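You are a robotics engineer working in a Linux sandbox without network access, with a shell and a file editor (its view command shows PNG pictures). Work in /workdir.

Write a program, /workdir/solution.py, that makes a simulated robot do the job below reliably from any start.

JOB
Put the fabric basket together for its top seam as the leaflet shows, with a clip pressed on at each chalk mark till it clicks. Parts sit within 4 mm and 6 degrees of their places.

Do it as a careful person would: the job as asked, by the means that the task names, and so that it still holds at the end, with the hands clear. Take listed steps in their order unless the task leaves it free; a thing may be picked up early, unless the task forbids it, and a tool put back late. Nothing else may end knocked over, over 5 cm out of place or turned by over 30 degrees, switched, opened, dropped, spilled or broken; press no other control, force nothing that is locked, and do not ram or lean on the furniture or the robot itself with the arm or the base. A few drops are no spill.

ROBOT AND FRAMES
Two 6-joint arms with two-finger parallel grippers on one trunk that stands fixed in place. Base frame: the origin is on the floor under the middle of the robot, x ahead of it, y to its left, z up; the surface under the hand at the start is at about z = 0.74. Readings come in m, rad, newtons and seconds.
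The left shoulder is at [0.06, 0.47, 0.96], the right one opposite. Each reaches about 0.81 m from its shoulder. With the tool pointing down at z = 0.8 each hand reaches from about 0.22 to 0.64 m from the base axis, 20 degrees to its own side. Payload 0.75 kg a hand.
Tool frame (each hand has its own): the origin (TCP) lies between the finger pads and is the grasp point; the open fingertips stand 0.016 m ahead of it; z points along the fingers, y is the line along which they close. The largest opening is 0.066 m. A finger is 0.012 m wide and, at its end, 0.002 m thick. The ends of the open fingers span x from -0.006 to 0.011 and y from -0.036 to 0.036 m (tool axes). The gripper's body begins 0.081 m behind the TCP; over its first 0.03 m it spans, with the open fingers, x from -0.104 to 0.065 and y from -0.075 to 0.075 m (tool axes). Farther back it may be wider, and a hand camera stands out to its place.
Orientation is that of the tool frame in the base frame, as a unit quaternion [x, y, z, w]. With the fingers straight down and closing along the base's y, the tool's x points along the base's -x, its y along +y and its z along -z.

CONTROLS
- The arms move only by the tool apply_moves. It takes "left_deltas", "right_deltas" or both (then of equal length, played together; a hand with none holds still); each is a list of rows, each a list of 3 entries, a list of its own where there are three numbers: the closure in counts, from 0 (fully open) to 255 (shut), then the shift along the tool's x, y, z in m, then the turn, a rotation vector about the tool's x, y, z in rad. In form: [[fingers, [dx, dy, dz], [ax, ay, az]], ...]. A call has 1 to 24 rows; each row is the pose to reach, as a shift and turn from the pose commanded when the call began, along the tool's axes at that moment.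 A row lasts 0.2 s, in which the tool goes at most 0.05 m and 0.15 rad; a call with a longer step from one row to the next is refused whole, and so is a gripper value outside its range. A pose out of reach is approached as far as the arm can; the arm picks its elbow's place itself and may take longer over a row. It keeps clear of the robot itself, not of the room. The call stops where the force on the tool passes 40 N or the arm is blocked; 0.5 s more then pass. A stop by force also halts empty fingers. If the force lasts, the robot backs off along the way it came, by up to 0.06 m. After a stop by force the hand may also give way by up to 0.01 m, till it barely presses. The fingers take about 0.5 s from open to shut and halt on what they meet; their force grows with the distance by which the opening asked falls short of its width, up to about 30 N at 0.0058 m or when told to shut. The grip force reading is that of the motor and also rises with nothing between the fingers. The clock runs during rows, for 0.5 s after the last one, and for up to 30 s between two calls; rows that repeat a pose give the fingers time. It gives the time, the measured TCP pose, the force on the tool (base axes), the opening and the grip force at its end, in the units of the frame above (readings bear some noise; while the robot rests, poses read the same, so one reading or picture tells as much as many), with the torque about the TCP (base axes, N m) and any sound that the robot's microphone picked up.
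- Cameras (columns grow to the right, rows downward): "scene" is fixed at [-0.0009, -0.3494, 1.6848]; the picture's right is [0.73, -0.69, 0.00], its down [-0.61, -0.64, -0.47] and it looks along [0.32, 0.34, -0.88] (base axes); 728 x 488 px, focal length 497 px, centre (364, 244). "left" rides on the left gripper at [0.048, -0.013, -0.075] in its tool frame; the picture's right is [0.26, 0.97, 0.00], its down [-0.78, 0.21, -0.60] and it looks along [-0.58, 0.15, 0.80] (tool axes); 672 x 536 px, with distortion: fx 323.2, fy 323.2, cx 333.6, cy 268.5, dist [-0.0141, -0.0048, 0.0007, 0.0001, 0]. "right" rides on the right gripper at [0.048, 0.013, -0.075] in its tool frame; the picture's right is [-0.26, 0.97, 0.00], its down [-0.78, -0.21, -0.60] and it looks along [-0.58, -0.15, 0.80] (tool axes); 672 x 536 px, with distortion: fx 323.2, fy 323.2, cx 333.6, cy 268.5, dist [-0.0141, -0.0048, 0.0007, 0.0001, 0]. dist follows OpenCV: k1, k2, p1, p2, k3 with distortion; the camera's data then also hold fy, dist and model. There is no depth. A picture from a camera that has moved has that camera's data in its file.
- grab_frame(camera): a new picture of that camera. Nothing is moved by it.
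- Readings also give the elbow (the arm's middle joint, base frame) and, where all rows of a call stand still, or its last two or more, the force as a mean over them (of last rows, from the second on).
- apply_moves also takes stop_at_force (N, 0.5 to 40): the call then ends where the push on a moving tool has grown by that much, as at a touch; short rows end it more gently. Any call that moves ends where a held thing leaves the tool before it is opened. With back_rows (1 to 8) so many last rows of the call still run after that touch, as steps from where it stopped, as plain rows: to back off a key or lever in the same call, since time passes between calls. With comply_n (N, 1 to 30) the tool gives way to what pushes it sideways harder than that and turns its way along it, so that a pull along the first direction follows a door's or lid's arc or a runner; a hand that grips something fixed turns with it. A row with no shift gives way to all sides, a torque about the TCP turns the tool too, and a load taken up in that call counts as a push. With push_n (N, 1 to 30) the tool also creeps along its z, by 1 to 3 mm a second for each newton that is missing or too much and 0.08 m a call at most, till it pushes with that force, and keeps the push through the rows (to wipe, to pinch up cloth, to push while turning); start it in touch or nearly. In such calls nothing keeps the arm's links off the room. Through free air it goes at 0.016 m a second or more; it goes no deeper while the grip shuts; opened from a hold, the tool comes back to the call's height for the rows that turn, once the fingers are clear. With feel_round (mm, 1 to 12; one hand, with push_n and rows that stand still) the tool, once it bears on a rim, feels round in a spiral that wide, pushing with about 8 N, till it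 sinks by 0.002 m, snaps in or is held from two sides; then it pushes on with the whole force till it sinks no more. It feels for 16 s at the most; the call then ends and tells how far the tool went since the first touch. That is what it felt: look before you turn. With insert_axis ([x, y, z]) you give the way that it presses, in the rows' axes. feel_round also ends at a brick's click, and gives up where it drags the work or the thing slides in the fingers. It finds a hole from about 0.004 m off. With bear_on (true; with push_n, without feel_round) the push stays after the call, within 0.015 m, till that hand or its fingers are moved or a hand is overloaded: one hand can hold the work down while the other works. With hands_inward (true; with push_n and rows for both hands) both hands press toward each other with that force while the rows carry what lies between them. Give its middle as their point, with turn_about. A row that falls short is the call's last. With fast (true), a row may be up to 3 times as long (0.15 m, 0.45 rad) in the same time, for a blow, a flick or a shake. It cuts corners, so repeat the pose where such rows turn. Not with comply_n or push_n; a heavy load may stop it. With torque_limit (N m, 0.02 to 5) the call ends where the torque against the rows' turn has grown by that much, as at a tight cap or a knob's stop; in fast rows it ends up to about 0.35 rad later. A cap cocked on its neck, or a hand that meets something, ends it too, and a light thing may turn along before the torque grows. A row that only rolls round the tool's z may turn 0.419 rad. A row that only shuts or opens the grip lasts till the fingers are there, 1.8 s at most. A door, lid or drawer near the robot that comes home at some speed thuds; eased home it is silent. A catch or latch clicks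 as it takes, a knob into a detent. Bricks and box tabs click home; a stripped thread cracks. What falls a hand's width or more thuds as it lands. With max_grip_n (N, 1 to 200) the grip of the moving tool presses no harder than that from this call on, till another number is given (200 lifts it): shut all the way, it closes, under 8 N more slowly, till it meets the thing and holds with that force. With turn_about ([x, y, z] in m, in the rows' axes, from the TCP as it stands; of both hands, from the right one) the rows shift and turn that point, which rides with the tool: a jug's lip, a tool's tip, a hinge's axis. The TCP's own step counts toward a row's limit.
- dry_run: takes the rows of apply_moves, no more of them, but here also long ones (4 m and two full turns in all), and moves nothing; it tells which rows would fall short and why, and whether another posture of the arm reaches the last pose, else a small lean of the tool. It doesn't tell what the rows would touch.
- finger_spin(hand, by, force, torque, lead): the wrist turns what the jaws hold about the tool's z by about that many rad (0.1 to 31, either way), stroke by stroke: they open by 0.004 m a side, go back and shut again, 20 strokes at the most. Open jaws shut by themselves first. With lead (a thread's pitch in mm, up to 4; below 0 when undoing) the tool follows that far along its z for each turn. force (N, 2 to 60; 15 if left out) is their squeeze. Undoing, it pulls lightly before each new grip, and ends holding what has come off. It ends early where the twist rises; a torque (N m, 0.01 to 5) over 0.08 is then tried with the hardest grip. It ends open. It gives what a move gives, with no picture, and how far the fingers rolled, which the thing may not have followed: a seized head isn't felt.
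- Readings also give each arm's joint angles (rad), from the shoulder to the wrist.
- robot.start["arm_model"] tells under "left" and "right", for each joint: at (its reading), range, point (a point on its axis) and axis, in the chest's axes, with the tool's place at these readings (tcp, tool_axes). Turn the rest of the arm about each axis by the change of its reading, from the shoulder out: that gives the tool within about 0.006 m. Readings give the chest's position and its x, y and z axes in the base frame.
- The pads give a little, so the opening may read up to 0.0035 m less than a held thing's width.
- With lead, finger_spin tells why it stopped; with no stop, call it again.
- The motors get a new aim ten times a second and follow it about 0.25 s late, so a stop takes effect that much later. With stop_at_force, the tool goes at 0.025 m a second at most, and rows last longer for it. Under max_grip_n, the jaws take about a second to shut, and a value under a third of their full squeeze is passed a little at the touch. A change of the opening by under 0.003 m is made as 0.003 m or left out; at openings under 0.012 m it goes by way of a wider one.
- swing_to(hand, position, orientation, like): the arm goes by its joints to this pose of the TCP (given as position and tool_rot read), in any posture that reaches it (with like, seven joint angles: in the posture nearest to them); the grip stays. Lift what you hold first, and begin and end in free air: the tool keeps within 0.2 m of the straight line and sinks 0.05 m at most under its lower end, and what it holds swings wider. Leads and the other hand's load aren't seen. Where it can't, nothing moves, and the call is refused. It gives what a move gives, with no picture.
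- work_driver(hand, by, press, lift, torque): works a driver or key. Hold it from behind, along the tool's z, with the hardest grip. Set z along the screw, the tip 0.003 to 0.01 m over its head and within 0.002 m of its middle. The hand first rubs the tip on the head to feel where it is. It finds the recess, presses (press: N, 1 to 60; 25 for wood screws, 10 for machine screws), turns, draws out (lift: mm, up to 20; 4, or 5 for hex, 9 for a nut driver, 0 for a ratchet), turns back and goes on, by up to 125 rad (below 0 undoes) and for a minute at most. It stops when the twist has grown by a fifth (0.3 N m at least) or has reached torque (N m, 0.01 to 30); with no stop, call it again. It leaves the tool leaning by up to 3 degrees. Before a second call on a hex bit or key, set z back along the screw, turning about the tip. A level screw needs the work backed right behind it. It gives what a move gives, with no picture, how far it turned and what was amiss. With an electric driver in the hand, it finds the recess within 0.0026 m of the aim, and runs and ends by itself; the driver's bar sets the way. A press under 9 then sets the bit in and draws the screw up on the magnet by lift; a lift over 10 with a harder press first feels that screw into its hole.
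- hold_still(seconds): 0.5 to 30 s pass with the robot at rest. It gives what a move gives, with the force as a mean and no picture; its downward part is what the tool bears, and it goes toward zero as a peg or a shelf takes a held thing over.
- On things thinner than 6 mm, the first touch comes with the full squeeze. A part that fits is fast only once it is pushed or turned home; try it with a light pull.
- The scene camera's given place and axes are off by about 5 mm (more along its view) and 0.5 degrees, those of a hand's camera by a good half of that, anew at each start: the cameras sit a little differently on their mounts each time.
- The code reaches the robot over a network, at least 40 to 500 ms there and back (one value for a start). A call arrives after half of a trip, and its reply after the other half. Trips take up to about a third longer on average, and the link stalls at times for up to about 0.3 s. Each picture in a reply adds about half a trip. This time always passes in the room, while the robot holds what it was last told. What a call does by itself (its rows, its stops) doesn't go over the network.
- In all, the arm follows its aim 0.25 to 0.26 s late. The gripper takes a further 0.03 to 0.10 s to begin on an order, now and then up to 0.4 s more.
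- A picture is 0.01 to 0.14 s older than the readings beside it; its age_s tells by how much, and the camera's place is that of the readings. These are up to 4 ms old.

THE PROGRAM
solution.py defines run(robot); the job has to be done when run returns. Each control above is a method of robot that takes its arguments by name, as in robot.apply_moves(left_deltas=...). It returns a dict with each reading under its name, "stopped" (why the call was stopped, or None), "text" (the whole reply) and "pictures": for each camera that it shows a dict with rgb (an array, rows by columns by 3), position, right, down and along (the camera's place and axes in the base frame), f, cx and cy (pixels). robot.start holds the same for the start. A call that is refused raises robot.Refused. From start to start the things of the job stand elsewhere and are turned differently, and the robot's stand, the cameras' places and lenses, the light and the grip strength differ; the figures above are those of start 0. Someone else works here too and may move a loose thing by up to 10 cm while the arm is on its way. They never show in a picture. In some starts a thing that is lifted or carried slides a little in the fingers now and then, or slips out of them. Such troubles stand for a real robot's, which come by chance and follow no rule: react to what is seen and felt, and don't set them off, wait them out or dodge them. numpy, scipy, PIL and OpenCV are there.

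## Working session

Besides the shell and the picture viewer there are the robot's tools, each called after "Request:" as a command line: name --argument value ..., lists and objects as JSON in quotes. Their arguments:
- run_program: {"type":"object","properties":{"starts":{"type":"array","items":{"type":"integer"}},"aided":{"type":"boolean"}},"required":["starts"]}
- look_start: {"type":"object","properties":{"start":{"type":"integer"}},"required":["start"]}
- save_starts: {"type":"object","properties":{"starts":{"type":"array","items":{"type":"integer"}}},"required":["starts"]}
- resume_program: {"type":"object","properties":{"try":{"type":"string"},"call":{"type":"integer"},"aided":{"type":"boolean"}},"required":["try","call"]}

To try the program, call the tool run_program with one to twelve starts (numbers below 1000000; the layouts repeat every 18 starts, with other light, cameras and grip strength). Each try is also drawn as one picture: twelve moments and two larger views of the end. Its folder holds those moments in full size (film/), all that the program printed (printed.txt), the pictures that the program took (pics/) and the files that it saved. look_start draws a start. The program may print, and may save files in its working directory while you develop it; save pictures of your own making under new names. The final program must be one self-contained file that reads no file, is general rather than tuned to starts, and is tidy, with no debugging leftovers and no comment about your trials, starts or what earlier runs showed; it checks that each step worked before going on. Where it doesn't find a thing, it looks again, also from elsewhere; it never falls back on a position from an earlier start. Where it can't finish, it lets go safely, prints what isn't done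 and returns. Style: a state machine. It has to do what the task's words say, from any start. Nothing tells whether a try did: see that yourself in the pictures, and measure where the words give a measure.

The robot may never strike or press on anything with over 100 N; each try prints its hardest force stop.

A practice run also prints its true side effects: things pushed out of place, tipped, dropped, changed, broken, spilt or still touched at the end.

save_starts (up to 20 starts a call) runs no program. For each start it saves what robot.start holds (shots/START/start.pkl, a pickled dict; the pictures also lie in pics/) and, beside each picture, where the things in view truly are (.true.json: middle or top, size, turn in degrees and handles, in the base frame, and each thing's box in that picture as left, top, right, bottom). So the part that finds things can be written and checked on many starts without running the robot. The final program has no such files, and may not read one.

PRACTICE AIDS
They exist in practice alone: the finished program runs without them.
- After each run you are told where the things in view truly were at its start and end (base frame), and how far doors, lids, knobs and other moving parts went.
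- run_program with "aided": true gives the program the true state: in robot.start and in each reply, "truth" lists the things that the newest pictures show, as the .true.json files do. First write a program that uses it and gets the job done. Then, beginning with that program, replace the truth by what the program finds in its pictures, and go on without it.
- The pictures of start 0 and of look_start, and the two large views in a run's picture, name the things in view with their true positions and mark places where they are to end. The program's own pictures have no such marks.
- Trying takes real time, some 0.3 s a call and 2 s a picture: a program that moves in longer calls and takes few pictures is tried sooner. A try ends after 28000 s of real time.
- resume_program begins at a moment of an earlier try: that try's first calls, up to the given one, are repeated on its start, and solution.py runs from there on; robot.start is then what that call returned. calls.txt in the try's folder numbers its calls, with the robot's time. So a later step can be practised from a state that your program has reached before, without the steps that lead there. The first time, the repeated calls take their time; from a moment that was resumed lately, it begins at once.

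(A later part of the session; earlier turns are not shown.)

```bash
cd /workdir; wc -l src/*.py; cat src/e_arm.py
```

```text
    85 src/a_geom.py
   404 src/b_vision.py
   150 src/c_models.py
   102 src/d_hand.py
   290 src/e_arm.py
   105 src/f_clips.py
   849 src/g_job.py
  1985 total


# ---------------------------------------------------------------- the arms

SHOULDER = {'left': np.array([0.06, 0.47, 0.96]), 'right': np.array([0.06, -0.47, 0.96])}
FLANGE = np.array([[0, 0, 1], [0, 1, 0], [-1, 0, 0.0]])
UPPER, ELBOW_OFFSET, FOREARM, HAND = 0.3, 0.0596, 0.3, 0.1997
LIMITS = np.array([[-2.9, 2.9], [-1.7, 1.15], [0.55, 3.0], [-2.0, 2.0], [0.3, 2.12], [-2.96, 2.96]])
STICKING = np.array([0.0026, 0.0102, 0.0078, 0.004, 0.0037, 0.003])  # rad that an aim must lead a joint to move it
STIFFNESS = np.array([300, 300, 300, 100, 100, 100])  # N m / rad
OPEN = 0.066


def joints_for(side, pose):
    """The six joint angles for a tool pose; a pose too far away gives a stretched elbow."""
    w = pose.p - HAND * pose.R[:, 2] - SHOULDER[side]
    swing, r = np.arctan2(w[1], w[0]), np.hypot(w[0], w[1])
    link, kink = np.hypot(ELBOW_OFFSET, UPPER), np.arctan2(ELBOW_OFFSET, UPPER)
    bend = np.arccos(np.clip((w @ w - link ** 2 - FOREARM ** 2) / (2 * link * FOREARM), -1, 1))
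    lift = np.arctan2(r, w[2]) - np.arctan2(FOREARM * np.sin(bend), link + FOREARM * np.cos(bend)) - kink
    M = (rz(swing) @ ry(lift + bend + kink - np.pi / 2)).T @ pose.R @ FLANGE.T
    return np.array([swing, lift, bend + kink, np.arctan2(M[1, 0], -M[2, 0]),
                     np.arccos(np.clip(M[0, 0], -1, 1)), np.arctan2(M[0, 1], M[0, 2])])


def pose_at(side, q):
    upper, fore = rz(q[0]) @ ry(q[1]), rz(q[0]) @ ry(q[1] + q[2] - np.pi / 2)
    R = fore @ rx(q[3]) @ ry(q[4]) @ rx(q[5]) @ FLANGE
    return Pose(SHOULDER[side] + upper @ [ELBOW_OFFSET, 0, UPPER] + FOREARM * fore[:, 0] + HAND * R[:, 2], R)


class Setback(Exception):
    """A step didn't work out."""


class Blocked(Setback):
    """A move was out of reach or was stopped on its way."""


class Astray(Setback):
    """The basket isn't seen where it stood."""


class Arm:
    """One arm. Poses are true ones: the joints' offsets are learned from what its camera sees."""

    def __init__(self, robot, side, scene):
        self.robot, self.side, self.scene = robot, side, scene
        self.offset = np.zeros(6)
        self.mount = camera_mount(side)
        self.mounts, self.sightings = [], []
        self.grip, self.gentle, self.load, self.held, self.heard = 0, False, None, None, ''
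        self.take(robot.start)
        self.restart()
        self.balance = white_balance(robot.start['pictures'][side], side)
        self.learn_mount(robot.start['pictures'][side])

    def call(self, control, **arguments):
        try:
            return getattr(self.robot, control)(**arguments)
        except self.robot.Refused as refusal:
            self.want = self.aim - self.bias
            raise Blocked(str(refusal)) from refusal

    def take(self, reply):
        read = Pose(reply[self.side + '_position'], Rotation.from_quat(reply[self.side + '_tool_rot']).as_matrix())
        self.q = joints_for(self.side, read)
        self.gap = reply[self.side + '_finger_gap']
        self.force = np.array(reply[self.side + '_wrist_force'])
        self.heard += str(reply.get('heard') or '')

    def restart(self):
        """Takes the measured joints as the commanded ones."""
        self.want, self.aim = self.q.copy(), self.q.copy()
        self.way, self.bias, self.biases = np.zeros(6), np.zeros(6), []

    @property
    def now(self):
        return pose_at(self.side, self.q + self.offset)

    @property
    def goal(self):
        return pose_at(self.side, self.want + self.offset)

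    def joints(self, pose):
        return joints_for(self.side, pose) - self.offset

    def leeway(self, *poses):
        """How far (rad) the joints stay inside their working range at the poses; negative out of reach."""
        q = np.array([self.joints(pose) for pose in poses])
        return min((q - LIMITS[:, 0]).min(), (LIMITS[:, 1] - q).min())

    def room(self, pose, obstacles):
        """The room to spare around the hand, the elbow and the load, which may droop."""
        q = self.joints(pose)
        carried = pose.inv()(SHOULDER[self.side] + rz(q[0]) @ ry(q[1]) @ [0, 0, UPPER] + 0.035 * np.vstack([np.eye(3), -np.eye(3)]))
        if self.load:
            load = self.held(self.load.P[::len(self.load.P) // 150 + 1])
            carried = np.vstack([carried, load - 0.2 * np.outer(np.linalg.norm(load, axis=1), pose.R[2])])
        return clearance(pose, round(self.gap, 3), obstacles, carried)

    # ------------------------------------------------------------ moving

    def aims_for(self, path):
        """The aims that make the joints follow a path: each leads its joint by the friction's share."""
        aims = []
        for q in path:
            self.way = np.clip(self.way + (q - self.want) / 0.001, -1, 1)
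            self.want = q
            aims.append(q + self.bias + STICKING * self.way)
        return aims

    def send(self, aims, **options):
        """Plays joint aims, one a row; steps that are too long for a row are split."""
        path, last = [], self.aim
        for q in aims:
            far, angle = pose_at(self.side, last).apart(pose_at(self.side, q))
            n = int(max(far / 0.045, angle / 0.135, np.abs(q - last).max() / 0.2)) + 1
            path += [last + (q - last) * (i + 1) / n for i in range(n)]
            last = q
        for first in range(0, len(path), 24):
            part = path[first:first + 24]
            back = pose_at(self.side, self.aim).inv()
            steps = [back * pose_at(self.side, q) for q in part]
            rows = [[self.grip, s.p.tolist(), turn_of(s.R).tolist()] for s in steps]
            reply = self.call('apply_moves', **{self.side + '_deltas': rows}, **options)
            self.take(reply)
            DEV.setdefault('moves', []).append((DEV['robot'].n, self.side, np.array([self.aim] + part), self.q, self.force, self.grip, self.want))  #D
            self.aim = part[-1]
            if reply['stopped']:
                self.restart()
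                raise Blocked(reply['stopped'])
            if 'out of reach' in reply['text'] or np.abs(self.q - self.aim).max() > 0.1:
                self.reset_aim()
                raise Blocked('the arm has fallen short')

    def reset_aim(self):
        """After a row that fell short, the commanded pose is unknown: a short swing upward sets it anew."""
        self.restart()
        q = self.joints(self.raised(self.goal, self.goal.p[2] + 0.02))
        pose = pose_at(self.side, q)
        self.take(self.call('swing_to', hand=self.side, position=pose.p.tolist(), like=np.insert(q, 2, 0).tolist(),
                            orientation=Rotation.from_matrix(pose.R).as_quat().tolist()))
        self.want = self.aim = q

    def straight(self, start, pose, step):
        if self.leeway(pose) < min(-0.05, self.leeway(start)):
            raise Blocked('out of reach')
        far, angle = start.apart(pose)
        n = int(max(far, 0.25 * angle) / step) + 1
        return [self.joints(start.toward(pose, (i + 1) / n)) for i in range(n)]

    def line(self, *poses, step=0.02, **options):
        """Straight moves through the poses, with at most `step` metres a row."""
        path = sum((self.straight(a, b, step) for a, b in zip((self.goal,) + poses, poses)), [])
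        self.send(self.aims_for(path), **options)

    def raised(self, pose, height):
        """The pose at a height or above it, drawn toward the shoulder where reach demands it."""
        high = pose.shifted(0, 0, max(0, height - pose.p[2]))
        inward = unit((SHOULDER[self.side] - pose.p) * [1, 1, 0])
        need = min(0, self.leeway(pose))
        return max((high.shifted(inward * d) for d in np.arange(0, 0.2, 0.005)), key=lambda p: min(need, self.leeway(p)))

    def rise(self, by, step=0.008):
        self.line(self.raised(self.goal, self.goal.p[2] + by), step=step)

    def travel(self, pose, step=0.035):
        """Up to the lowest height that is free, across by the joints and down again."""
        start, obstacles = self.goal, self.scene.obstacles(self)
        for height in np.arange(min(start.p[2], pose.p[2]), 1.07, 0.015):
            ends = self.raised(start, height), self.raised(pose, height)
            a, b = self.joints(ends[0]), self.joints(ends[1])
            n = int(max(ends[0].apart(ends[1])[0], 0.27 * np.abs(a - b).max()) / step) + 1
            across = [a + (b - a) * i / n for i in range(n + 1)]
            if all(self.room(pose_at(self.side, q + self.offset), obstacles) > 0.015 for q in across):
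                break
        up, down = self.straight(start, ends[0], step), self.straight(ends[1], pose, step)
        aims = self.aims_for(up)
        if self.biases:
            self.bias = min(self.biases, key=lambda known: np.abs(known[0] - down[-1]) @ [2, 2, 2, 1, 1, 0.3])[1]
        self.send(aims + self.aims_for(across[1:] + down))

    def arrive(self, pose, point=(0, 0, 0), within=0.001, weights=np.diag([1, 1, 0.6]), rise=0.02, tries=3):
        """Comes down onto a pose by a short stroke, which friction lets repeat well, till `point` is on its place."""
        q, top = self.joints(pose), self.raised(pose, pose.p[2] + rise)
        onward = np.where(self.joints(pose.shifted(0, 0, -0.01)) - q > -0.0005, 1, -1)
        run_up = onward * np.array([0.005, 0.003, 0.005, 0.008, 0.006, 0.012])
        if onward[1] > 0:
            run_up[1] = np.clip(0.027 - (q - self.joints(top))[1], 0.003, 0.027)
        stroke = [self.joints(top.toward(pose, s)) - (1 - s) * run_up for s in (0, 0.25, 0.5, 0.7, 0.87, 1)]
        for _ in range(tries):
            self.send(self.aims_for(self.straight(self.goal, top, 0.02)[:-1] + stroke[:1] + stroke))
            now = self.now
            miss, twist = pose(point) - now(point), turn_of(pose.R @ now.R.T)
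            log('      stroke', (weights @ miss) * 1000, twist * 1000)  #D
            if np.linalg.norm(weights @ miss) < within and np.linalg.norm(twist) < 0.009:
                break
            twist *= ramp(np.linalg.norm(twist), 0.002, 0.008)
            self.bias = self.bias + 0.9 * (self.joints(pose.turned(turn(twist), pose(point)).shifted(miss)) - q)
        self.biases = [(q, self.bias)] + self.biases[:40]
        if np.linalg.norm(miss) > 0.006:
            self.bias, self.biases = np.zeros(6), []
            raise Blocked('something is in the way')

    def sink(self, *poses, step=0.002, **options):
        """Goes down through the poses; a setback if the load stays behind."""
        self.line(*poses, step=step, **options)
        log('      sink', (self.now.p - self.goal.p) * 1000, turn_of(self.now.R @ self.goal.R.T) * 1000, self.force)  #D
        if self.now.apart(self.goal)[0] > 0.003 and self.force[2] > 5.5:
            raise Blocked('it does not go in')

    def press(self, *newtons):
        """Pushes straight down with one force after the other, a row each."""
        drop = np.array([self.goal.p[2] - pose_at(self.side, self.want + self.offset + 1e-4 * e).p[2] for e in np.eye(6)])
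        rest, = self.aims_for([self.want])
        self.send([rest + force * drop / 1e-4 / STIFFNESS for force in newtons])

    def fingers(self, gap):
        grip = int(round(255 * (1 - gap / OPEN)))
        if gap > 0:
            self.load = self.held = None
        if grip != self.grip:
            self.grip = grip
            self.send([self.aim] * 2, **({'max_grip_n': 200} if self.gentle else {}))
            self.gentle = False

    def squeeze(self, newtons):
        """Limits the grip's force till the fingers move next."""
        self.gentle = True
        self.send([self.aim] * 2, max_grip_n=newtons)

    @property
    def holding(self):
        return self.load is not None and self.gap > 0.0006

    # ------------------------------------------------------------ looking

    def look(self):
        picture = self.call('grab_frame', camera=self.side)['pictures'][self.side]
        if self.gap > 0.064 and len(self.mounts) < 7:
            self.learn_mount(picture)
        shot = Shot(picture, self.now * self.mount, self.balance)
        shot.q = self.q
        hide_fingers(shot, self.now, self.gap)
        return shot

    def learn_mount(self, picture):
        mount, share = find_mount(picture, self.side, self.gap)
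        if share > 0.5:
            nominal = camera_mount(self.side).R
            self.mounts.append(np.r_[mount.p, turn_of(mount.R @ nominal.T)])
            x = np.median(self.mounts, 0)
            self.mount = Pose(x[:3], turn(x[3:]) @ nominal)

    def learn(self, shot, pose, level, height, name):
        """Refits the joints' offsets to all sightings of upright things, which stood still under one name."""
        seen = shot.camera.inv() * pose * Pose([0, 0, height])
        self.sightings.append((name, level + height, shot.q, seen))

        def misses(offset):
            groups = {}
            for key, z, q, seen in self.sightings:
                groups.setdefault(key, []).append((pose_at(self.side, q + offset) * self.mount * seen, z))
            out = [offset / 0.025]
            for group in groups.values():
                v = np.array([np.r_[T.p - [0, 0, z], T.R[:2, 2], wrap(T.yaw - group[0][0].yaw, np.pi)] for T, z in group])
                out.append(((v - np.median(v, 0) * [1, 1, 0, 0, 0, 1]) / [0.001, 0.001, 0.001, 0.007, 0.007, 0.004]).ravel())
            return np.concatenate(out)

        self.offset = least_squares(misses, self.offset, loss='soft_l1', x_scale=0.01, max_nfev=15).x
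        shot.camera = pose_at(self.side, shot.q + self.offset) * self.mount
        return shot.camera * seen * Pose([0, 0, -height])

    def view(self, point, distance, yaw, slant):
        """The tool pose that shows a point in the free part of the picture, looking along yaw, slant from upright."""
        R = rz(yaw) @ ry(rad(25) - slant) @ DOWN
        sight = unit(self.mount.R @ [0, -0.2, 1])
        return Pose(point - R @ (self.mount.p + distance * sight), R)

    def look_at(self, point, distance, swing=0.0, slant=25):
        """Looks at a point, swung (degrees) from the direction that the shoulder sees it in, as far as there is room."""
        outward, obstacles = np.arctan2(*(point - SHOULDER[self.side])[1::-1]), self.scene.obstacles(self)
        changes = [(a, b, c) for a in range(-180, 180, 20) for b in range(-25, 40, 5) for c in (1, 1.25, 1.6)]
        for a, b, c in sorted(changes, key=lambda x: np.hypot(x[0] / 2, x[1]) + 45 * (x[2] - 1)):
            pose = self.view(point, distance * c, outward + rad(swing + a), rad(slant + b))
            if self.leeway(pose, pose.shifted(0, 0, 0.02)) > 0.08 and self.room(pose, obstacles) > 0.018:
                self.travel(pose)
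                return self.look()
        raise Blocked('there is no place to look from')
```

```bash
cd /workdir; sed -n 1,520p src/g_job.py
```

```text
# ---------------------------------------------------------------- the job

PARKED = {'left': Pose([0.26, 0.42, 1.02], DOWN), 'right': Pose([0.28, -0.40, 1.02], DOWN)}
HALF_TURN = flat(0, 0, 0, np.pi)
FLIPS = (Pose(), HALF_TURN)
AJAR = 0.026
SHEET_PLAY = (0.002, 0.0004, 0.025, 0.008)


class Part:
    """A big thing that is searched by its colour: its model, outer size, level and the least share of a good fit."""

    def __init__(self, name, model, colour, size, level, need):
        self.name, self.model, self.colour, self.size, self.level, self.need = name, model, colour, size, level, need


SHELL_PART = Part('shell', SHELL, 'deep red', (0.19, 0.14, 0.1), TABLE, 0.72)
LINED_PART = Part('shell', LINED, 'stripes', (0.19, 0.14, 0.1), TABLE, 0.6)
BASKET_PART = Part('shell', BASKET, 'deep red', (0.19, 0.14, 0.1), TABLE, 0.6)
LINING_PART = Part('lining', LINING, 'stripes', (0.18, 0.13, 0.096), MAT, 0.72)
PAD_PART = Part('pad', PAD, 'deep red', (0.167, 0.117, 0.004), MAT, 0.75)
RACK_PART = Part('rack', RACK, 'felt', (0.28, 0.28, 0.008), TABLE, 0.58)


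def pinch(point, yaw, tilt):
    """A tool pose on an upright wall that runs along yaw; the camera is ahead and the fingers lean ahead by tilt."""
    return Pose(point, rz(yaw) @ ry(-tilt) @ rz(np.pi) @ DOWN)


def wall_grips(half_x, half_y, z, tilts, ways=(90, -90), from_corner=1.0):
    """Grips on a box's walls, in their middle or at some distance from the corner ahead."""
    walls = zip(rad([0, 180, 90, 270]), (half_x, half_x, half_y, half_y), (half_y, half_y, half_x, half_x))
    return [pinch(rz(a) @ [r, np.sign(b) * max(0, half - from_corner), z], a + b, rad(t))
            for (a, r, half), t, b in product(walls, tilts, rad(ways))]


def upright(pose, level=None):
    return flat(*pose.p[:2], pose.p[2] if level is None else level, pose.yaw)


class Insert:
    """The lining or the pad: its grips, its level at home, and the shell before and after it went in.

    tops are points on it to push on; slack is how far too high they may seem.
    """

    def __init__(self, part, grips, home, before, after, tops, slack):
        self.name, self.part, self.grips, self.home, self.before, self.after = part.name, part, grips, home, before, after
        self.tops, self.slack = np.array(tops), slack


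class Sheet:
    """A stiffener or handle: where it waits in the rack, and its wall and final level in the basket."""

    def __init__(self, name, model, length, height, slot, along, wall, level):
        self.name, self.model, self.length, self.height, self.wall, self.level = name, model, length, height, wall, level
        self.in_rack = flat(slot / 1000, along, 0.008, np.pi / 2)
        self.home = wall.shifted(0, 0, level)
        self.corner = Pose([length / 2, 0, 0])


def inserts():
    lining_grips = wall_grips(0.0873, 0.0623, 0.088, (0, 12, -12, 24, -24, 35), (-90,), 0.033)
    tab_grips = [pinch([0, 0, 0.03], a, rad(t)) for t in (0, 10, -10, 20, -20, 28, -28) for a in (0, np.pi)]
    ways = np.array([[1, 0, 0], [-1, 0, 0], [0, 1, 0], [0, -1, 0]])
    return [Insert(LINING_PART, lining_grips, 0.004, SHELL_PART, LINED_PART, ways * [0.087, 0.062, 0] + 0.096 * UP, 0.0035),
            Insert(PAD_PART, tab_grips, 0.007, LINED_PART, BASKET_PART, ways * [0.045, 0.025, 0] + 0.004 * UP, 0.006)]


def sheets():
    long_walls = [flat(0, s * 0.06525, 0) for s in (1, -1)]
    short_walls = [flat(s * 0.09025, 0, 0, np.pi / 2) for s in (1, -1)]
    return ([Sheet('long stiffener', LONG_CARD, 0.154, 0.092, x, 0.062, w, 0.004) for x, w in zip(SLOTS[1:], long_walls)]
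            + [Sheet('short stiffener', SHORT_CARD, 0.104, 0.058, x, -0.09, w, 0.004) for x, w in zip(SLOTS[1:], short_walls)]
            + [Sheet('handle', HANDLE, 0.104, 0.104, SLOTS[0], y, w, 0.062) for y, w in zip((-0.072, 0.072), short_walls)])


class Scene:
    """What is known of the things on the table, and what is still to be done."""

    def __init__(self):
        self.place = {'shell': flat(0.45, 0.05, TABLE), 'lining': flat(0.5, 0.38, MAT),
                      'pad': flat(0.38, 0.38, MAT), 'rack': flat(0.44, -0.23, TABLE)}
        self.inserts, self.sheets = inserts(), sheets()
        self.seats = [flat(x / 1000, s * 0.0655, RIM - 0.019) for s in (-1, 1) for x in MARKS]
        self.fitted, self.spots, self.arms = [], [], []
        self.surveyed = self.on_bench = False

    @property
    def basket(self):
        return self.inserts[0].before if self.inserts else BASKET_PART

    def fittings(self, basket):
        return [(model, basket * pose) for model, pose in self.fitted]

    def waiting(self):
        return [(sheet.model, self.place['rack'] * sheet.in_rack) for sheet in self.sheets]

    def obstacles(self, arm, but=None):
        """The things that an arm has to keep clear of, without its load and the clip at the spot `but`."""
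        rack, basket = self.place['rack'], self.place['shell']
        things = [(RACK, rack), (MAT_BULK, flat(0.45, 0.38, TABLE)), (BASE_PLATE, flat(0, 0, TABLE))]
        if arm.load not in (None, CLIP):
            things.append((STREWN_BULK, rack))
        things += [(HAND_BULK, other.now) for other in self.arms if other is not arm]
        things += self.waiting()[arm.load in (LONG_CARD, SHORT_CARD, HANDLE):]
        things += [(SPOT_BULK, flat(*p[:2], TABLE)) for p in self.spots if p is not but]
        if not self.surveyed:
            return things + [(MAT_BULK, flat(0.45, y, TABLE + 0.01)) for y in (-0.3, 0.05)]
        if arm.load is not BASKET:
            bulks = {HANDLE: HANDLE_BULK, CLIP: CLIP_BULK}
            things += [(BASKET_BULK, basket)] + [(bulks[m], pose) for m, pose in self.fittings(basket) if m in bulks]
        return things + [(SIDE_WALL, flat(*rack.p))]

    def undone(self):
        return [x.name for x in self.inserts + self.sheets] + ['clip'] * len(self.seats)


class Job:
    """The states of the job are the methods that return the name of the next state."""

    def __init__(self, robot):
        self.scene = Scene()
        self.left, self.right = self.scene.arms = [Arm(robot, side, self.scene) for side in ('left', 'right')]
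        self.place = self.scene.place
        self.source = self.target = self.bench = self.planned = self.hold = self.failed = None
        self.setbacks = self.effort = 0
        self.astray, self.skew = False, Pose()

    # ------------------------------------------------------------ finding and grasping

    def locate(self, arm, part, distance=0.25, swing=0, slant=25, hidden=0.0):
        """Fits a standing part where it was last seen; else searches around, also from other sides.

        hidden: the share of its outline that something else may cover.
        """
        guess = upright(self.place[part.name], part.level)
        spread = (0.01, 0.01, 0.004, 0.015, 0.015, 0.06) if len(arm.sightings) > 2 else (0.02, 0.02, 0.015, 0.05, 0.05, 0.1)
        aim, far = guess.p, distance

        def fit_from(pose):
            others = self.scene.fittings(pose) if part is BASKET_PART else []
            others += [(a.load, a.now * a.held) for a in self.scene.arms if a.load]
            return fit_outline(shot, part.model, pose, spread, (25, 12, 5), others)

        for attempt in range(8):
            shot = arm.look_at(aim * [1, 1, 0] + [0, 0, part.level + part.size[2] / 2], far, swing, slant)
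            fit = fit_from(guess)
            if fit.share < part.need or fit.count <= 90:
                starts = [p * flat(0, 0, 0, a) for p in search_box([shot], part.colour, part.size, part.level, aim, 0.22)
                          for a in (0, -0.15, 0.15)]
                period = np.pi / 2 if part is RACK_PART else np.pi
                starts = [flat(*p.p, guess.yaw + wrap(p.yaw - guess.yaw, period)) for p in starts]
                fit = max([fit] + [fit_from(p) for p in starts], key=lambda f: f.share * (f.count > 90))
            log('  locate', part.name, attempt, f'{fit.share:.2f}', fit.count, pp(fit.pose))  #D
            draw(shot, [fit], part.name)  #D
            if fit.share >= part.need * (1 - hidden) and fit.count > 90:
                guess, self.place[part.name] = upright(fit.pose, part.level), upright(fit.pose)
                if far == distance and np.linalg.norm((guess.p - aim)[:2]) < 0.04:
                    return shot, fit.pose
                aim, far = guess.p, distance
            else:
                swing += (50, -100)[attempt % 2]
                aim, far = guess.p + 0.08 * (attempt > 1) * rz(2.1 * attempt)[0], 0.38
        raise Setback(f'the {part.name} is not found')

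    def calibrate(self, arm, part, views):
        """Learns the arm's joint offsets from several views of one part."""
        name = len(arm.sightings)
        for distance, swing, slant in views:
            before = self.place[part.name]
            shot, pose = self.locate(arm, part, distance, swing, slant)
            if pose.apart(before)[0] > (0.012 if len(arm.sightings) > 2 else 0.035):
                name = len(arm.sightings)
            pose = arm.learn(shot, pose, part.level, part.size[2], name)
            self.place[part.name] = upright(pose, part.level)
            log('  learn', pp(pose), np.degrees(arm.offset))  #D

    def grasp(self, arm, model, pose, hold, thickness, rise=0.03):
        """Closes the open hand on a part and checks the opening."""
        arm.arrive(pose * hold, rise=rise)
        self.source = arm.goal
        arm.fingers(0)
        arm.load, arm.held = model, arm.now.inv() * pose
        log('  grasp', pv(hold), pv(arm.held * hold), arm.gap)  #D
        if not max(0.0006, thickness - 0.0035) < arm.gap < thickness + 0.002:
            arm.fingers(0.035)
            raise Setback('the grip has missed')

    def pick_up(self, arm, part, pose, hold, thickness):
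        """Goes over a big part, looks whether it still stands there and lifts it."""
        arm.fingers(0.036)
        arm.travel(arm.raised(pose * hold, (pose * hold).p[2] + 0.055))
        shot = arm.look()
        fit = fit_outline(shot, part.model, pose, (0.003, 0.003, 0.002, 0.008, 0.008, 0.02), (12, 5), pivot=hold.p)
        log('  before', f'{fit.share:.2f}', fit.count, pv(pose.inv() * fit.pose))  #D
        draw(shot, [fit], 'before')  #D
        if fit.share < 0.5:
            raise Setback(f'the {part.name} is no longer there')
        self.grasp(arm, part.model, upright(fit.pose).shifted(fit.pose(hold.p) - upright(fit.pose)(hold.p)), hold, thickness)
        arm.rise(0.03)

    def see_held(self, arm, shot, play, plain=True):
        """Refits the held part, and tells by how much it has swung in the fingers.

        play: how far it may have slid along and across the pads, turned between them and leant against them.
        plain: the part has to be plain to see; in other pictures a weak fit is passed over.
        """
        others = [(self.scene.basket.model, self.place['shell'])] * (arm.load is not BASKET)

        def fit_with(wider, swing, reaches):
            spread = np.array([wider * play[0], play[1], wider * play[0], play[3], wider * play[2], play[3]])
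            axes = arm.held.R.T ** 2
            return fit_outline(shot, arm.load, arm.now * Pose([0, 0, 0], ry(swing)) * arm.held,
                               np.r_[axes @ spread[:3], axes @ spread[3:]], reaches, others, pivot=arm.held.inv().p)

        fit = fit_with(1, 0, (14, 6))
        if fit.share < 0.72:
            wide = max((fit_with(3, swing, (30, 12, 5)) for swing in np.arange(-3, 4) * 0.09), key=lambda f: f.merit(0.5))
            fit = wide if wide.share > 0.75 and wide.merit(0.5) > fit.merit(0.5) + 10 else fit
        log('  in hand', f'{fit.share:.2f}', fit.count, pv((arm.now * arm.held).inv() * fit.pose))  #D
        draw(shot, [fit, Fit(self.place['shell'])], 'held')  #D
        if not plain and fit.share < 0.75:
            return 0.0
        if fit.share < 0.55:
            raise Setback('the part does not hang in the hand as it should')
        swing = fit.pose.apart(arm.now * arm.held)[1]
        arm.held = arm.now.inv() * fit.pose
        return swing

    def basket_in(self, shot, arm):
        """Refits the basket in a picture from close above it."""
        before = upright(self.place['shell'], TABLE)
        others = self.scene.fittings(before) + ([(arm.load, arm.now * arm.held)] if arm.load else [])
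        fit = max((fit_outline(shot, self.scene.basket.model, before, (far, far, 0.002, 0.008, 0.008, 5 * far), reaches, others)
                   for far, reaches in ((0.0015, (4,)), (0.004, (10, 5)), (0.01, (26, 12, 5)))), key=Fit.merit)
        log('  basket', f'{fit.share:.2f}', fit.count, pv(before.inv() * fit.pose))  #D
        draw(shot, [fit], 'basket')  #D
        if fit.share < 0.4 or fit.count < 15:
            raise Astray('the basket is not where it was')
        self.place['shell'] = fit.pose
        return fit

    def let_sink(self, arm):
        """Lets go of a part that slides home by itself, and feels that it has left the fingers."""
        load, held = arm.load, arm.held
        arm.fingers(AJAR)
        arm.fingers(0)
        if arm.gap > 0.0006:
            arm.load, arm.held = load, held
            raise Blocked('it does not sink in')
        arm.fingers(AJAR)

    def withdraw(self, arm):
        arm.rise(0.05, 0.015)
        arm.fingers(OPEN)

    def park(self, arm):
        if arm.goal.apart(PARKED[arm.side])[0] > 0.02:
            arm.travel(PARKED[arm.side])

    def next_step(self):
        scene, self.setbacks, self.effort, self.failed = self.scene, 0, 0, None
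        if scene.inserts:
            return 'take_insert'
        if not scene.on_bench:
            return 'find_clips'
        return 'take_sheet' if scene.sheets else 'take_clip' if scene.seats else 'finish'

    # ------------------------------------------------------------ states: lining and pad

    def survey(self):
        """Each arm learns its offsets; skew is what then remains between the right arm's view and the left one's."""
        self.park(self.left)
        self.calibrate(self.right, RACK_PART, ((0.33, -30, 25), (0.3, 50, 30), (0.3, -90, 25), (0.26, -10, 45)))
        by_right = upright(self.locate(self.right, SHELL_PART, 0.3)[1], TABLE)
        self.park(self.right)
        self.calibrate(self.left, SHELL_PART, ((0.3, 0, 30), (0.27, 60, 25), (0.27, -50, 25), (0.24, 20, 45)))
        if (np.array(self.place['shell'].apart(by_right)) < [0.035, 0.1]).all():
            self.skew = self.place['shell'] * by_right.inv()
        self.scene.surveyed = True
        return self.next_step()

    def take_insert(self):
        arm, insert, shell = self.left, self.scene.inserts[0], self.place['shell']
        self.park(self.right)
        arm.fingers(OPEN)
        pose = upright(self.locate(arm, insert.part, 0.24)[1])

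        def merit(option):
            start, end = pose * option[0], shell * option[1] * option[0]
            room = arm.leeway(start, start.shifted(0, 0, 0.06), end, end.shifted(0, 0, 0.125))
            return min(room, 0.2) - 0.003 * slope(start) + abs(option[0].p[1]) - 10 * (room < 0)

        hold, self.target = max(((h, f) for h in insert.grips for f in FLIPS), key=merit)
        self.pick_up(arm, insert.part, pose, hold, 0.0025 if insert.part is LINING_PART else 0.004)
        return 'put_insert'

    def lowest(self, tool, heights):
        """The first of some heights at which the fingers, shut or ajar, stay clear of the basket's walls."""
        walls = [(SHELL_BULK, self.place['shell'])]
        return next((z for z in heights if all(clearance(tool(z), gap, walls) > 0.003 for gap in (0.003, AJAR))), heights[-1])

    def over_shell(self, height, corner=np.zeros(3), inset=0.0, lean=0.0):
        """The tool pose for the held insert; a corner of it may be set in from the walls, with the rest leaning up from it."""
        sx, sy, _ = np.sign(corner)
        part = Pose(corner + [-sx * inset, -sy * inset, height], turn([-0.14 * sy * lean, 0.1 * sx * lean, 0])) * Pose(-corner)
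        return self.place['shell'] * self.target * part * self.left.held.inv()

    def see_mouth(self, shot):
        """Refits the shell under the held lining, starting from places at which more of its rim would show."""
        before, lining = upright(self.place['shell'], TABLE), [(LINING, self.left.now * self.left.held)]
        outward = np.sign(before.inv()(shot.camera.p)) * [1, 1, 0]
        fit = max((fit_outline(shot, MOUTH, before * Pose(far * outward), (0.008, 0.008, 0.002, 0.008, 0.008, 0.03), reaches, lining, before)
                   for far, reaches in ((0, (5,)), (0.004, (12, 5)), (0.008, (30, 12, 5)))), key=Fit.merit)
        log('  mouth', f'{fit.share:.2f}', fit.count, pv(before.inv() * fit.pose))  #D
        draw(shot, [fit], 'basket')  #D
        if fit.share < 0.75 or fit.count < 12:
            raise Astray('the shell is not where it was')
        self.place['shell'] = fit.pose

    def put_insert(self):
        """Lines the part up over the shell, by the hand's camera."""
        arm, lining = self.left, self.scene.inserts[0].part is LINING_PART
        aside = (self.place['shell'] * self.target).R @ (np.sign((arm.held.inv() * arm.mount).p) * [-0.012, -0.012, 0])
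        arm.travel(self.over_shell(0.125).shifted(aside * lining), 0.025)
        shot = arm.look()
        self.see_held(arm, shot, (0.002, 0.0006, 0.02, 0.015))
        if lining:
            self.see_mouth(shot)
        for _ in range(4):
            arm.arrive(self.over_shell(0.109), arm.held.p)
            shot = arm.look()
            if lining:
                self.see_held(arm, shot, (0.001, 0.0004, 0.01, 0.01), False)
                self.see_mouth(shot)
            else:
                self.basket_in(shot, arm)
            miss = (self.place['shell'] * self.target).inv() * arm.now * arm.held
            log('   miss', pv(miss), (self.place['shell'] * self.target).R @ miss.p * 1000)  #D
            tell('shell', 'lining', 'pad')  #D
            if np.abs(miss.p[:2]).max() < (0.0015 if lining else 0.0025) and miss.apart(Pose())[1] < 0.014:
                break
        return 'lower_lining' if lining else 'lower_pad'

    def lower_lining(self):
        """Once it is in the shell's mouth, the lining is held loosely, so that it can't jam."""
        arm = self.left
        arm.sink(self.over_shell(0.087))
        arm.sink(self.over_shell(0.072), step=0.003)
        arm.squeeze(2)
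        with suppress(Blocked):
            arm.sink(self.over_shell(self.lowest(self.over_shell, np.arange(0.006, 0.1, 0.001))), step=0.005, stop_at_force=14)
        arm.fingers(AJAR)
        self.withdraw(arm)
        return 'check_insert'

    def lower_pad(self):
        """The pad goes in by one corner, which slides up to the walls; then it is set level and lowered."""
        arm = self.left
        corner = max((np.array([x, y, 0]) for x, y in product((-0.0835, 0.0835), (-0.0585, 0.0585))),
                     key=lambda c: arm.leeway(self.over_shell(0.106, c, 0.004, 1)))
        arm.sink(self.over_shell(0.107, corner, 0.004, 1), self.over_shell(0.091, corner, 0.004, 1), step=0.003)
        arm.sink(self.over_shell(0.09, corner, -0.0025, 1), self.over_shell(0.087, corner, -0.0025), self.over_shell(0.077), step=0.003)
        with suppress(Blocked):
            arm.sink(self.over_shell(self.lowest(self.over_shell, np.arange(0.009, 0.1, 0.001))), step=0.005, stop_at_force=14)
        arm.fingers(AJAR)
        arm.line(arm.raised(arm.goal, TABLE + 0.15), step=0.015)
        arm.fingers(OPEN)
        return 'check_insert'

    def tamp(self, arm, pose, home, points):
        """Pushes the highest of some points on a part down to its place at home, with the shut fingers."""
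        point = max(points, key=lambda p: pose(p)[2] - home(p)[2])
        obstacles = [(SHELL_BULK, self.place['shell']), (SIDE_WALL, flat(*self.place['rack'].p))]
        tools = [pinch(home(point), home.yaw + rad(a), rad(t)) * Pose(-FINGERTIP) for t in (0, 15, -15) for a in (45, 135, 225, 315)]
        tool = max(tools, key=lambda t: min(arm.leeway(t, t.shifted(0, 0, 0.1)) / 50, clearance(t, 0, obstacles) + 0.004, 0.003))
        arm.fingers(0)
        arm.travel(arm.raised(tool, max(tool.p[2] + pose(point)[2] - home(point)[2], TABLE + RIM + 0.016) + 0.02))
        with suppress(Blocked):
            arm.line(tool, step=0.004, stop_at_force=12)
        arm.line(arm.raised(arm.goal, max(arm.goal.p[2] + 0.03, TABLE + 0.15)), step=0.015)
        arm.fingers(OPEN)

    def check_insert(self):
        arm, insert = self.left, self.scene.inserts[0]
        shot, shell = self.locate(arm, insert.after, 0.24, 40 * (self.setbacks % 3), 15, 0.4)
        home = shell.shifted(0, 0, insert.home)
        fit = max((fit_outline(shot, insert.part.model, home.shifted(0, 0, z), (0.002, 0.002, 0.005, lean, lean, 0.02), reaches,
                               [(insert.before.model, shell)])
                   for z, lean, reaches in [(0, 0.03, (10, 5))] + [(z, 0.1, (24, 10, 5)) for z in np.arange(0.01, 0.1, 0.015)]), key=Fit.merit)
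        log('  check', f'{fit.share:.2f}', fit.count, pv(home.inv() * fit.pose))  #D
        draw(shot, [fit], 'check')  #D
        tell('shell', 'lining', 'pad')  #D
        if fit.share < 0.6:
            raise Setback(f'the {insert.name} is not seen in the shell')
        if (fit.pose(insert.tops) - home(insert.tops))[:, 2].max() > insert.slack + 0.0005 * self.setbacks:
            self.tamp(arm, fit.pose, home, insert.tops)
            raise Setback(f'the {insert.name} sat too high')
        self.scene.inserts.pop(0)
        return self.next_step()

    # ------------------------------------------------------------ states: the basket goes beside the rack

    def choose_bench(self):
        """Picks a place beside the rack from which all sheets are in reach; clips that lie there are moved first."""
        rack = self.place['rack']
        xs = np.arange(max(0.42, rack.p[0] - 0.07), 0.515, 0.005)
        benches = [flat(x, rack.p[1] - 0.262, TABLE) for x in xs]

        def in_way(bench):
            return [p for p in self.scene.spots if (np.abs(bench.inv()(p)[:2]) < [0.17, 0.097]).all()]

        def serves(bench):
            return all(self.sheet_plans(sheet, rack * sheet.in_rack, bench, 0.02) for sheet in self.scene.sheets)

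        self.bench = next(filter(serves, sorted(benches, key=lambda b: len(in_way(b)) + abs(b.p[0] - 0.45))), benches[0])
        blocking = in_way(self.bench)
        log('  bench', pp(self.bench), np.array(blocking) * 1000)  #D
        self.scene.spots.sort(key=lambda p: not any(p is b for b in blocking))
        return 'take_clip' if blocking else 'take_basket'

    def take_basket(self):
        arm = self.right
        arm.fingers(OPEN)
        basket = upright(self.locate(arm, BASKET_PART, 0.25, slant=40)[1])
        wall = [(SIDE_WALL, flat(*self.place['rack'].p))]

        def merit(option):
            start, end = basket * option[0], self.bench * option[1] * option[0]
            room = arm.leeway(start, start.shifted(0, 0, 0.06), end, end.shifted(0, 0, 0.135))
            return min(room, 0.2) - 0.003 * slope(start) - 10 * (room < 0 or clearance(end, 0.04, wall) < 0.01)

        grips = wall_grips(0.0905, 0.0655, 0.09, (0, 12, -12, 20, -20, 28, -28, 35, -35, 42, -42))
        hold, self.target = max(((h, f) for h in grips for f in FLIPS), key=merit)
        self.pick_up(arm, BASKET_PART, basket, hold, 0.009)
        return 'put_basket'

    def put_basket(self):
        arm, target = self.right, self.bench * self.target
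        arm.travel(target.shifted(0, 0, 0.03) * arm.held.inv(), 0.025)
        self.see_held(arm, arm.look(), (0.003, 0.002, 0.05, 0.008), False)
        arm.line(target.shifted(0, 0, -0.002) * arm.held.inv(), step=0.004)
        arm.fingers(0.036)
        self.withdraw(arm)
        self.place['shell'] = upright(target, TABLE) * (HALF_TURN if target.R[0, 0] < 0 else Pose())
        self.scene.on_bench = True
        self.calibrate(arm, BASKET_PART, ((0.24, 0, 25), (0.22, 80, 25), (0.22, -80, 25)))
        return self.next_step()

    # ------------------------------------------------------------ states: stiffeners and handles

    def sheet_plans(self, sheet, pose, basket, leeway):
        """Grips from which the camera sees the sheet's leading corner, each with its way round in the wall; the best first."""
        arm, options = self.right, []
        obstacles = [(SIDE_WALL, flat(*self.place['rack'].p))]
        for tilt, extra in product((0, 10, 20, 28, 35), (0, 0.0008)):
            lead = 0.036 + (0.0018 + extra) * tilt * (sheet.height + 0.085) / 0.177
            along = max(sheet.length / 2 - lead, -0.022 if sheet.model is HANDLE else 0.02 - sheet.length / 2)
            hold = pinch([along, 0, sheet.height - 0.003 - 10 * along ** 2 * (sheet.model is HANDLE)], 0, rad(tilt))
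            for start, wall in product((pose, pose * HALF_TURN), (sheet.wall, sheet.wall * HALF_TURN)):
                end = basket * wall * Pose([0, 0, RIM]) * hold
                room = arm.leeway(start * hold, (start * hold).shifted(0, 0, 0.035),
                                  end.shifted(0, 0, 0.03), end.shifted(0, 0, max(0.02 - sheet.height, sheet.level - RIM)))
                if room > leeway and clearance(end, AJAR, obstacles) > 0:
                    options.append((min(room, 0.18) - (0.003 + extra) * tilt, start, hold, wall))
        return [option[1:] for option in sorted(options, key=lambda option: -option[0])]

    def take_sheet(self):
        arm, sheet = self.right, self.scene.sheets[0]
        arm.fingers(OPEN)
        if self.setbacks:
            self.locate(arm, RACK_PART, 0.3)
        shot = arm.look_at((self.place['rack'] * sheet.in_rack)([0, 0, 0.6 * sheet.height]), 0.23, 20 * (self.setbacks % 3), 35)
        rack = fit_outline(shot, RACK, self.place['rack'], (0.004, 0.004, 0.002, 0.006, 0.006, 0.02), (12, 5), self.scene.waiting())
        log('  rack', f'{rack.share:.2f}', rack.count, pv(self.place['rack'].inv() * rack.pose))  #D
        self.place['rack'] = upright(rack.pose, TABLE)
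        slot = rack.pose * sheet.in_rack
        fit = fit_outline(shot, sheet.model, slot, (0.006, 0.001, 0.001, 0.03, 0.005, 0.006), (16, 6),
                          self.scene.waiting()[1:] + [(RACK, rack.pose)], pivot=(0, 0, 0.01))
        log('  sheet', f'{fit.share:.2f}', fit.count, pv(slot.inv() * fit.pose))  #D
        draw(shot, [rack, fit], 'sheet')  #D
        if rack.share < 0.45 or fit.share < 0.45:
            raise Setback(f'the {sheet.name} is not in its slot')
        pose = upright(slot * Pose(slot.inv()(fit.pose([0, 0, 0.01])) * [1, 0.5, 0]))
        plans = self.sheet_plans(sheet, pose, self.place['shell'], -0.04)
        if not plans:
            raise Blocked(f'the {sheet.name} is out of reach')
        pose, hold, self.target = plans[0]
        arm.fingers(0.03)
        arm.travel(arm.raised(pose * hold, (pose * hold).p[2] + 0.04))
        self.grasp(arm, sheet.model, pose, hold, 0.002)
        got = arm.held.inv()
        arm.held = Pose(got.p * [1, 0, 1], ry(turn_of(got.R @ hold.R.T)[1]) @ hold.R).inv()
        arm.rise(0.035, 0.006)
        log('      lifted', (arm.now.p - arm.goal.p) * 1000, arm.force)  #D
        return 'put_sheet'

    def see_gap(self, shot):
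        """Refits the basket to the part of its rim where the held sheet's leading corner goes."""
        arm, sheet = self.right, self.scene.sheets[0]
        spot = self.target([sheet.length / 2 - 0.0006 * slope(arm.held), 0, RIM])
        fit = match_rim(shot, self.place['shell'], spot, [(arm.load, arm.now * arm.held)])
        log('  gap', f'{fit.share:.2f}', fit.count, self.target.R.T @ (self.place['shell'].inv() * fit.pose).p * 1000)  #D
        draw(shot, [Fit(arm.now * arm.held), fit], 'over')  #D
        if fit.share > 0.6 and fit.count > 12:
            self.place['shell'] = fit.pose

    def over_gap(self, ahead, height, out=0.0, lift=0.01, sway=0.0):
        """The tool pose that has the held sheet's leading corner at a place over its gap, and its other end lifted."""
        sheet = self.scene.sheets[0]
        out += (0, 0, 0.0008, -0.0008)[self.setbacks % 4]
        corner = Pose([sheet.length / 2 + ahead, out, RIM + height], rz(sway) @ ry(lift / sheet.length))
        return self.place['shell'] * self.target * corner * sheet.corner.inv() * self.right.held.inv()

    def off_gap(self):
        """How far the held sheet's leading corner lies to the side of where it should."""
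        arm, corner = self.right, (self.right.held * self.scene.sheets[0].corner).p
```

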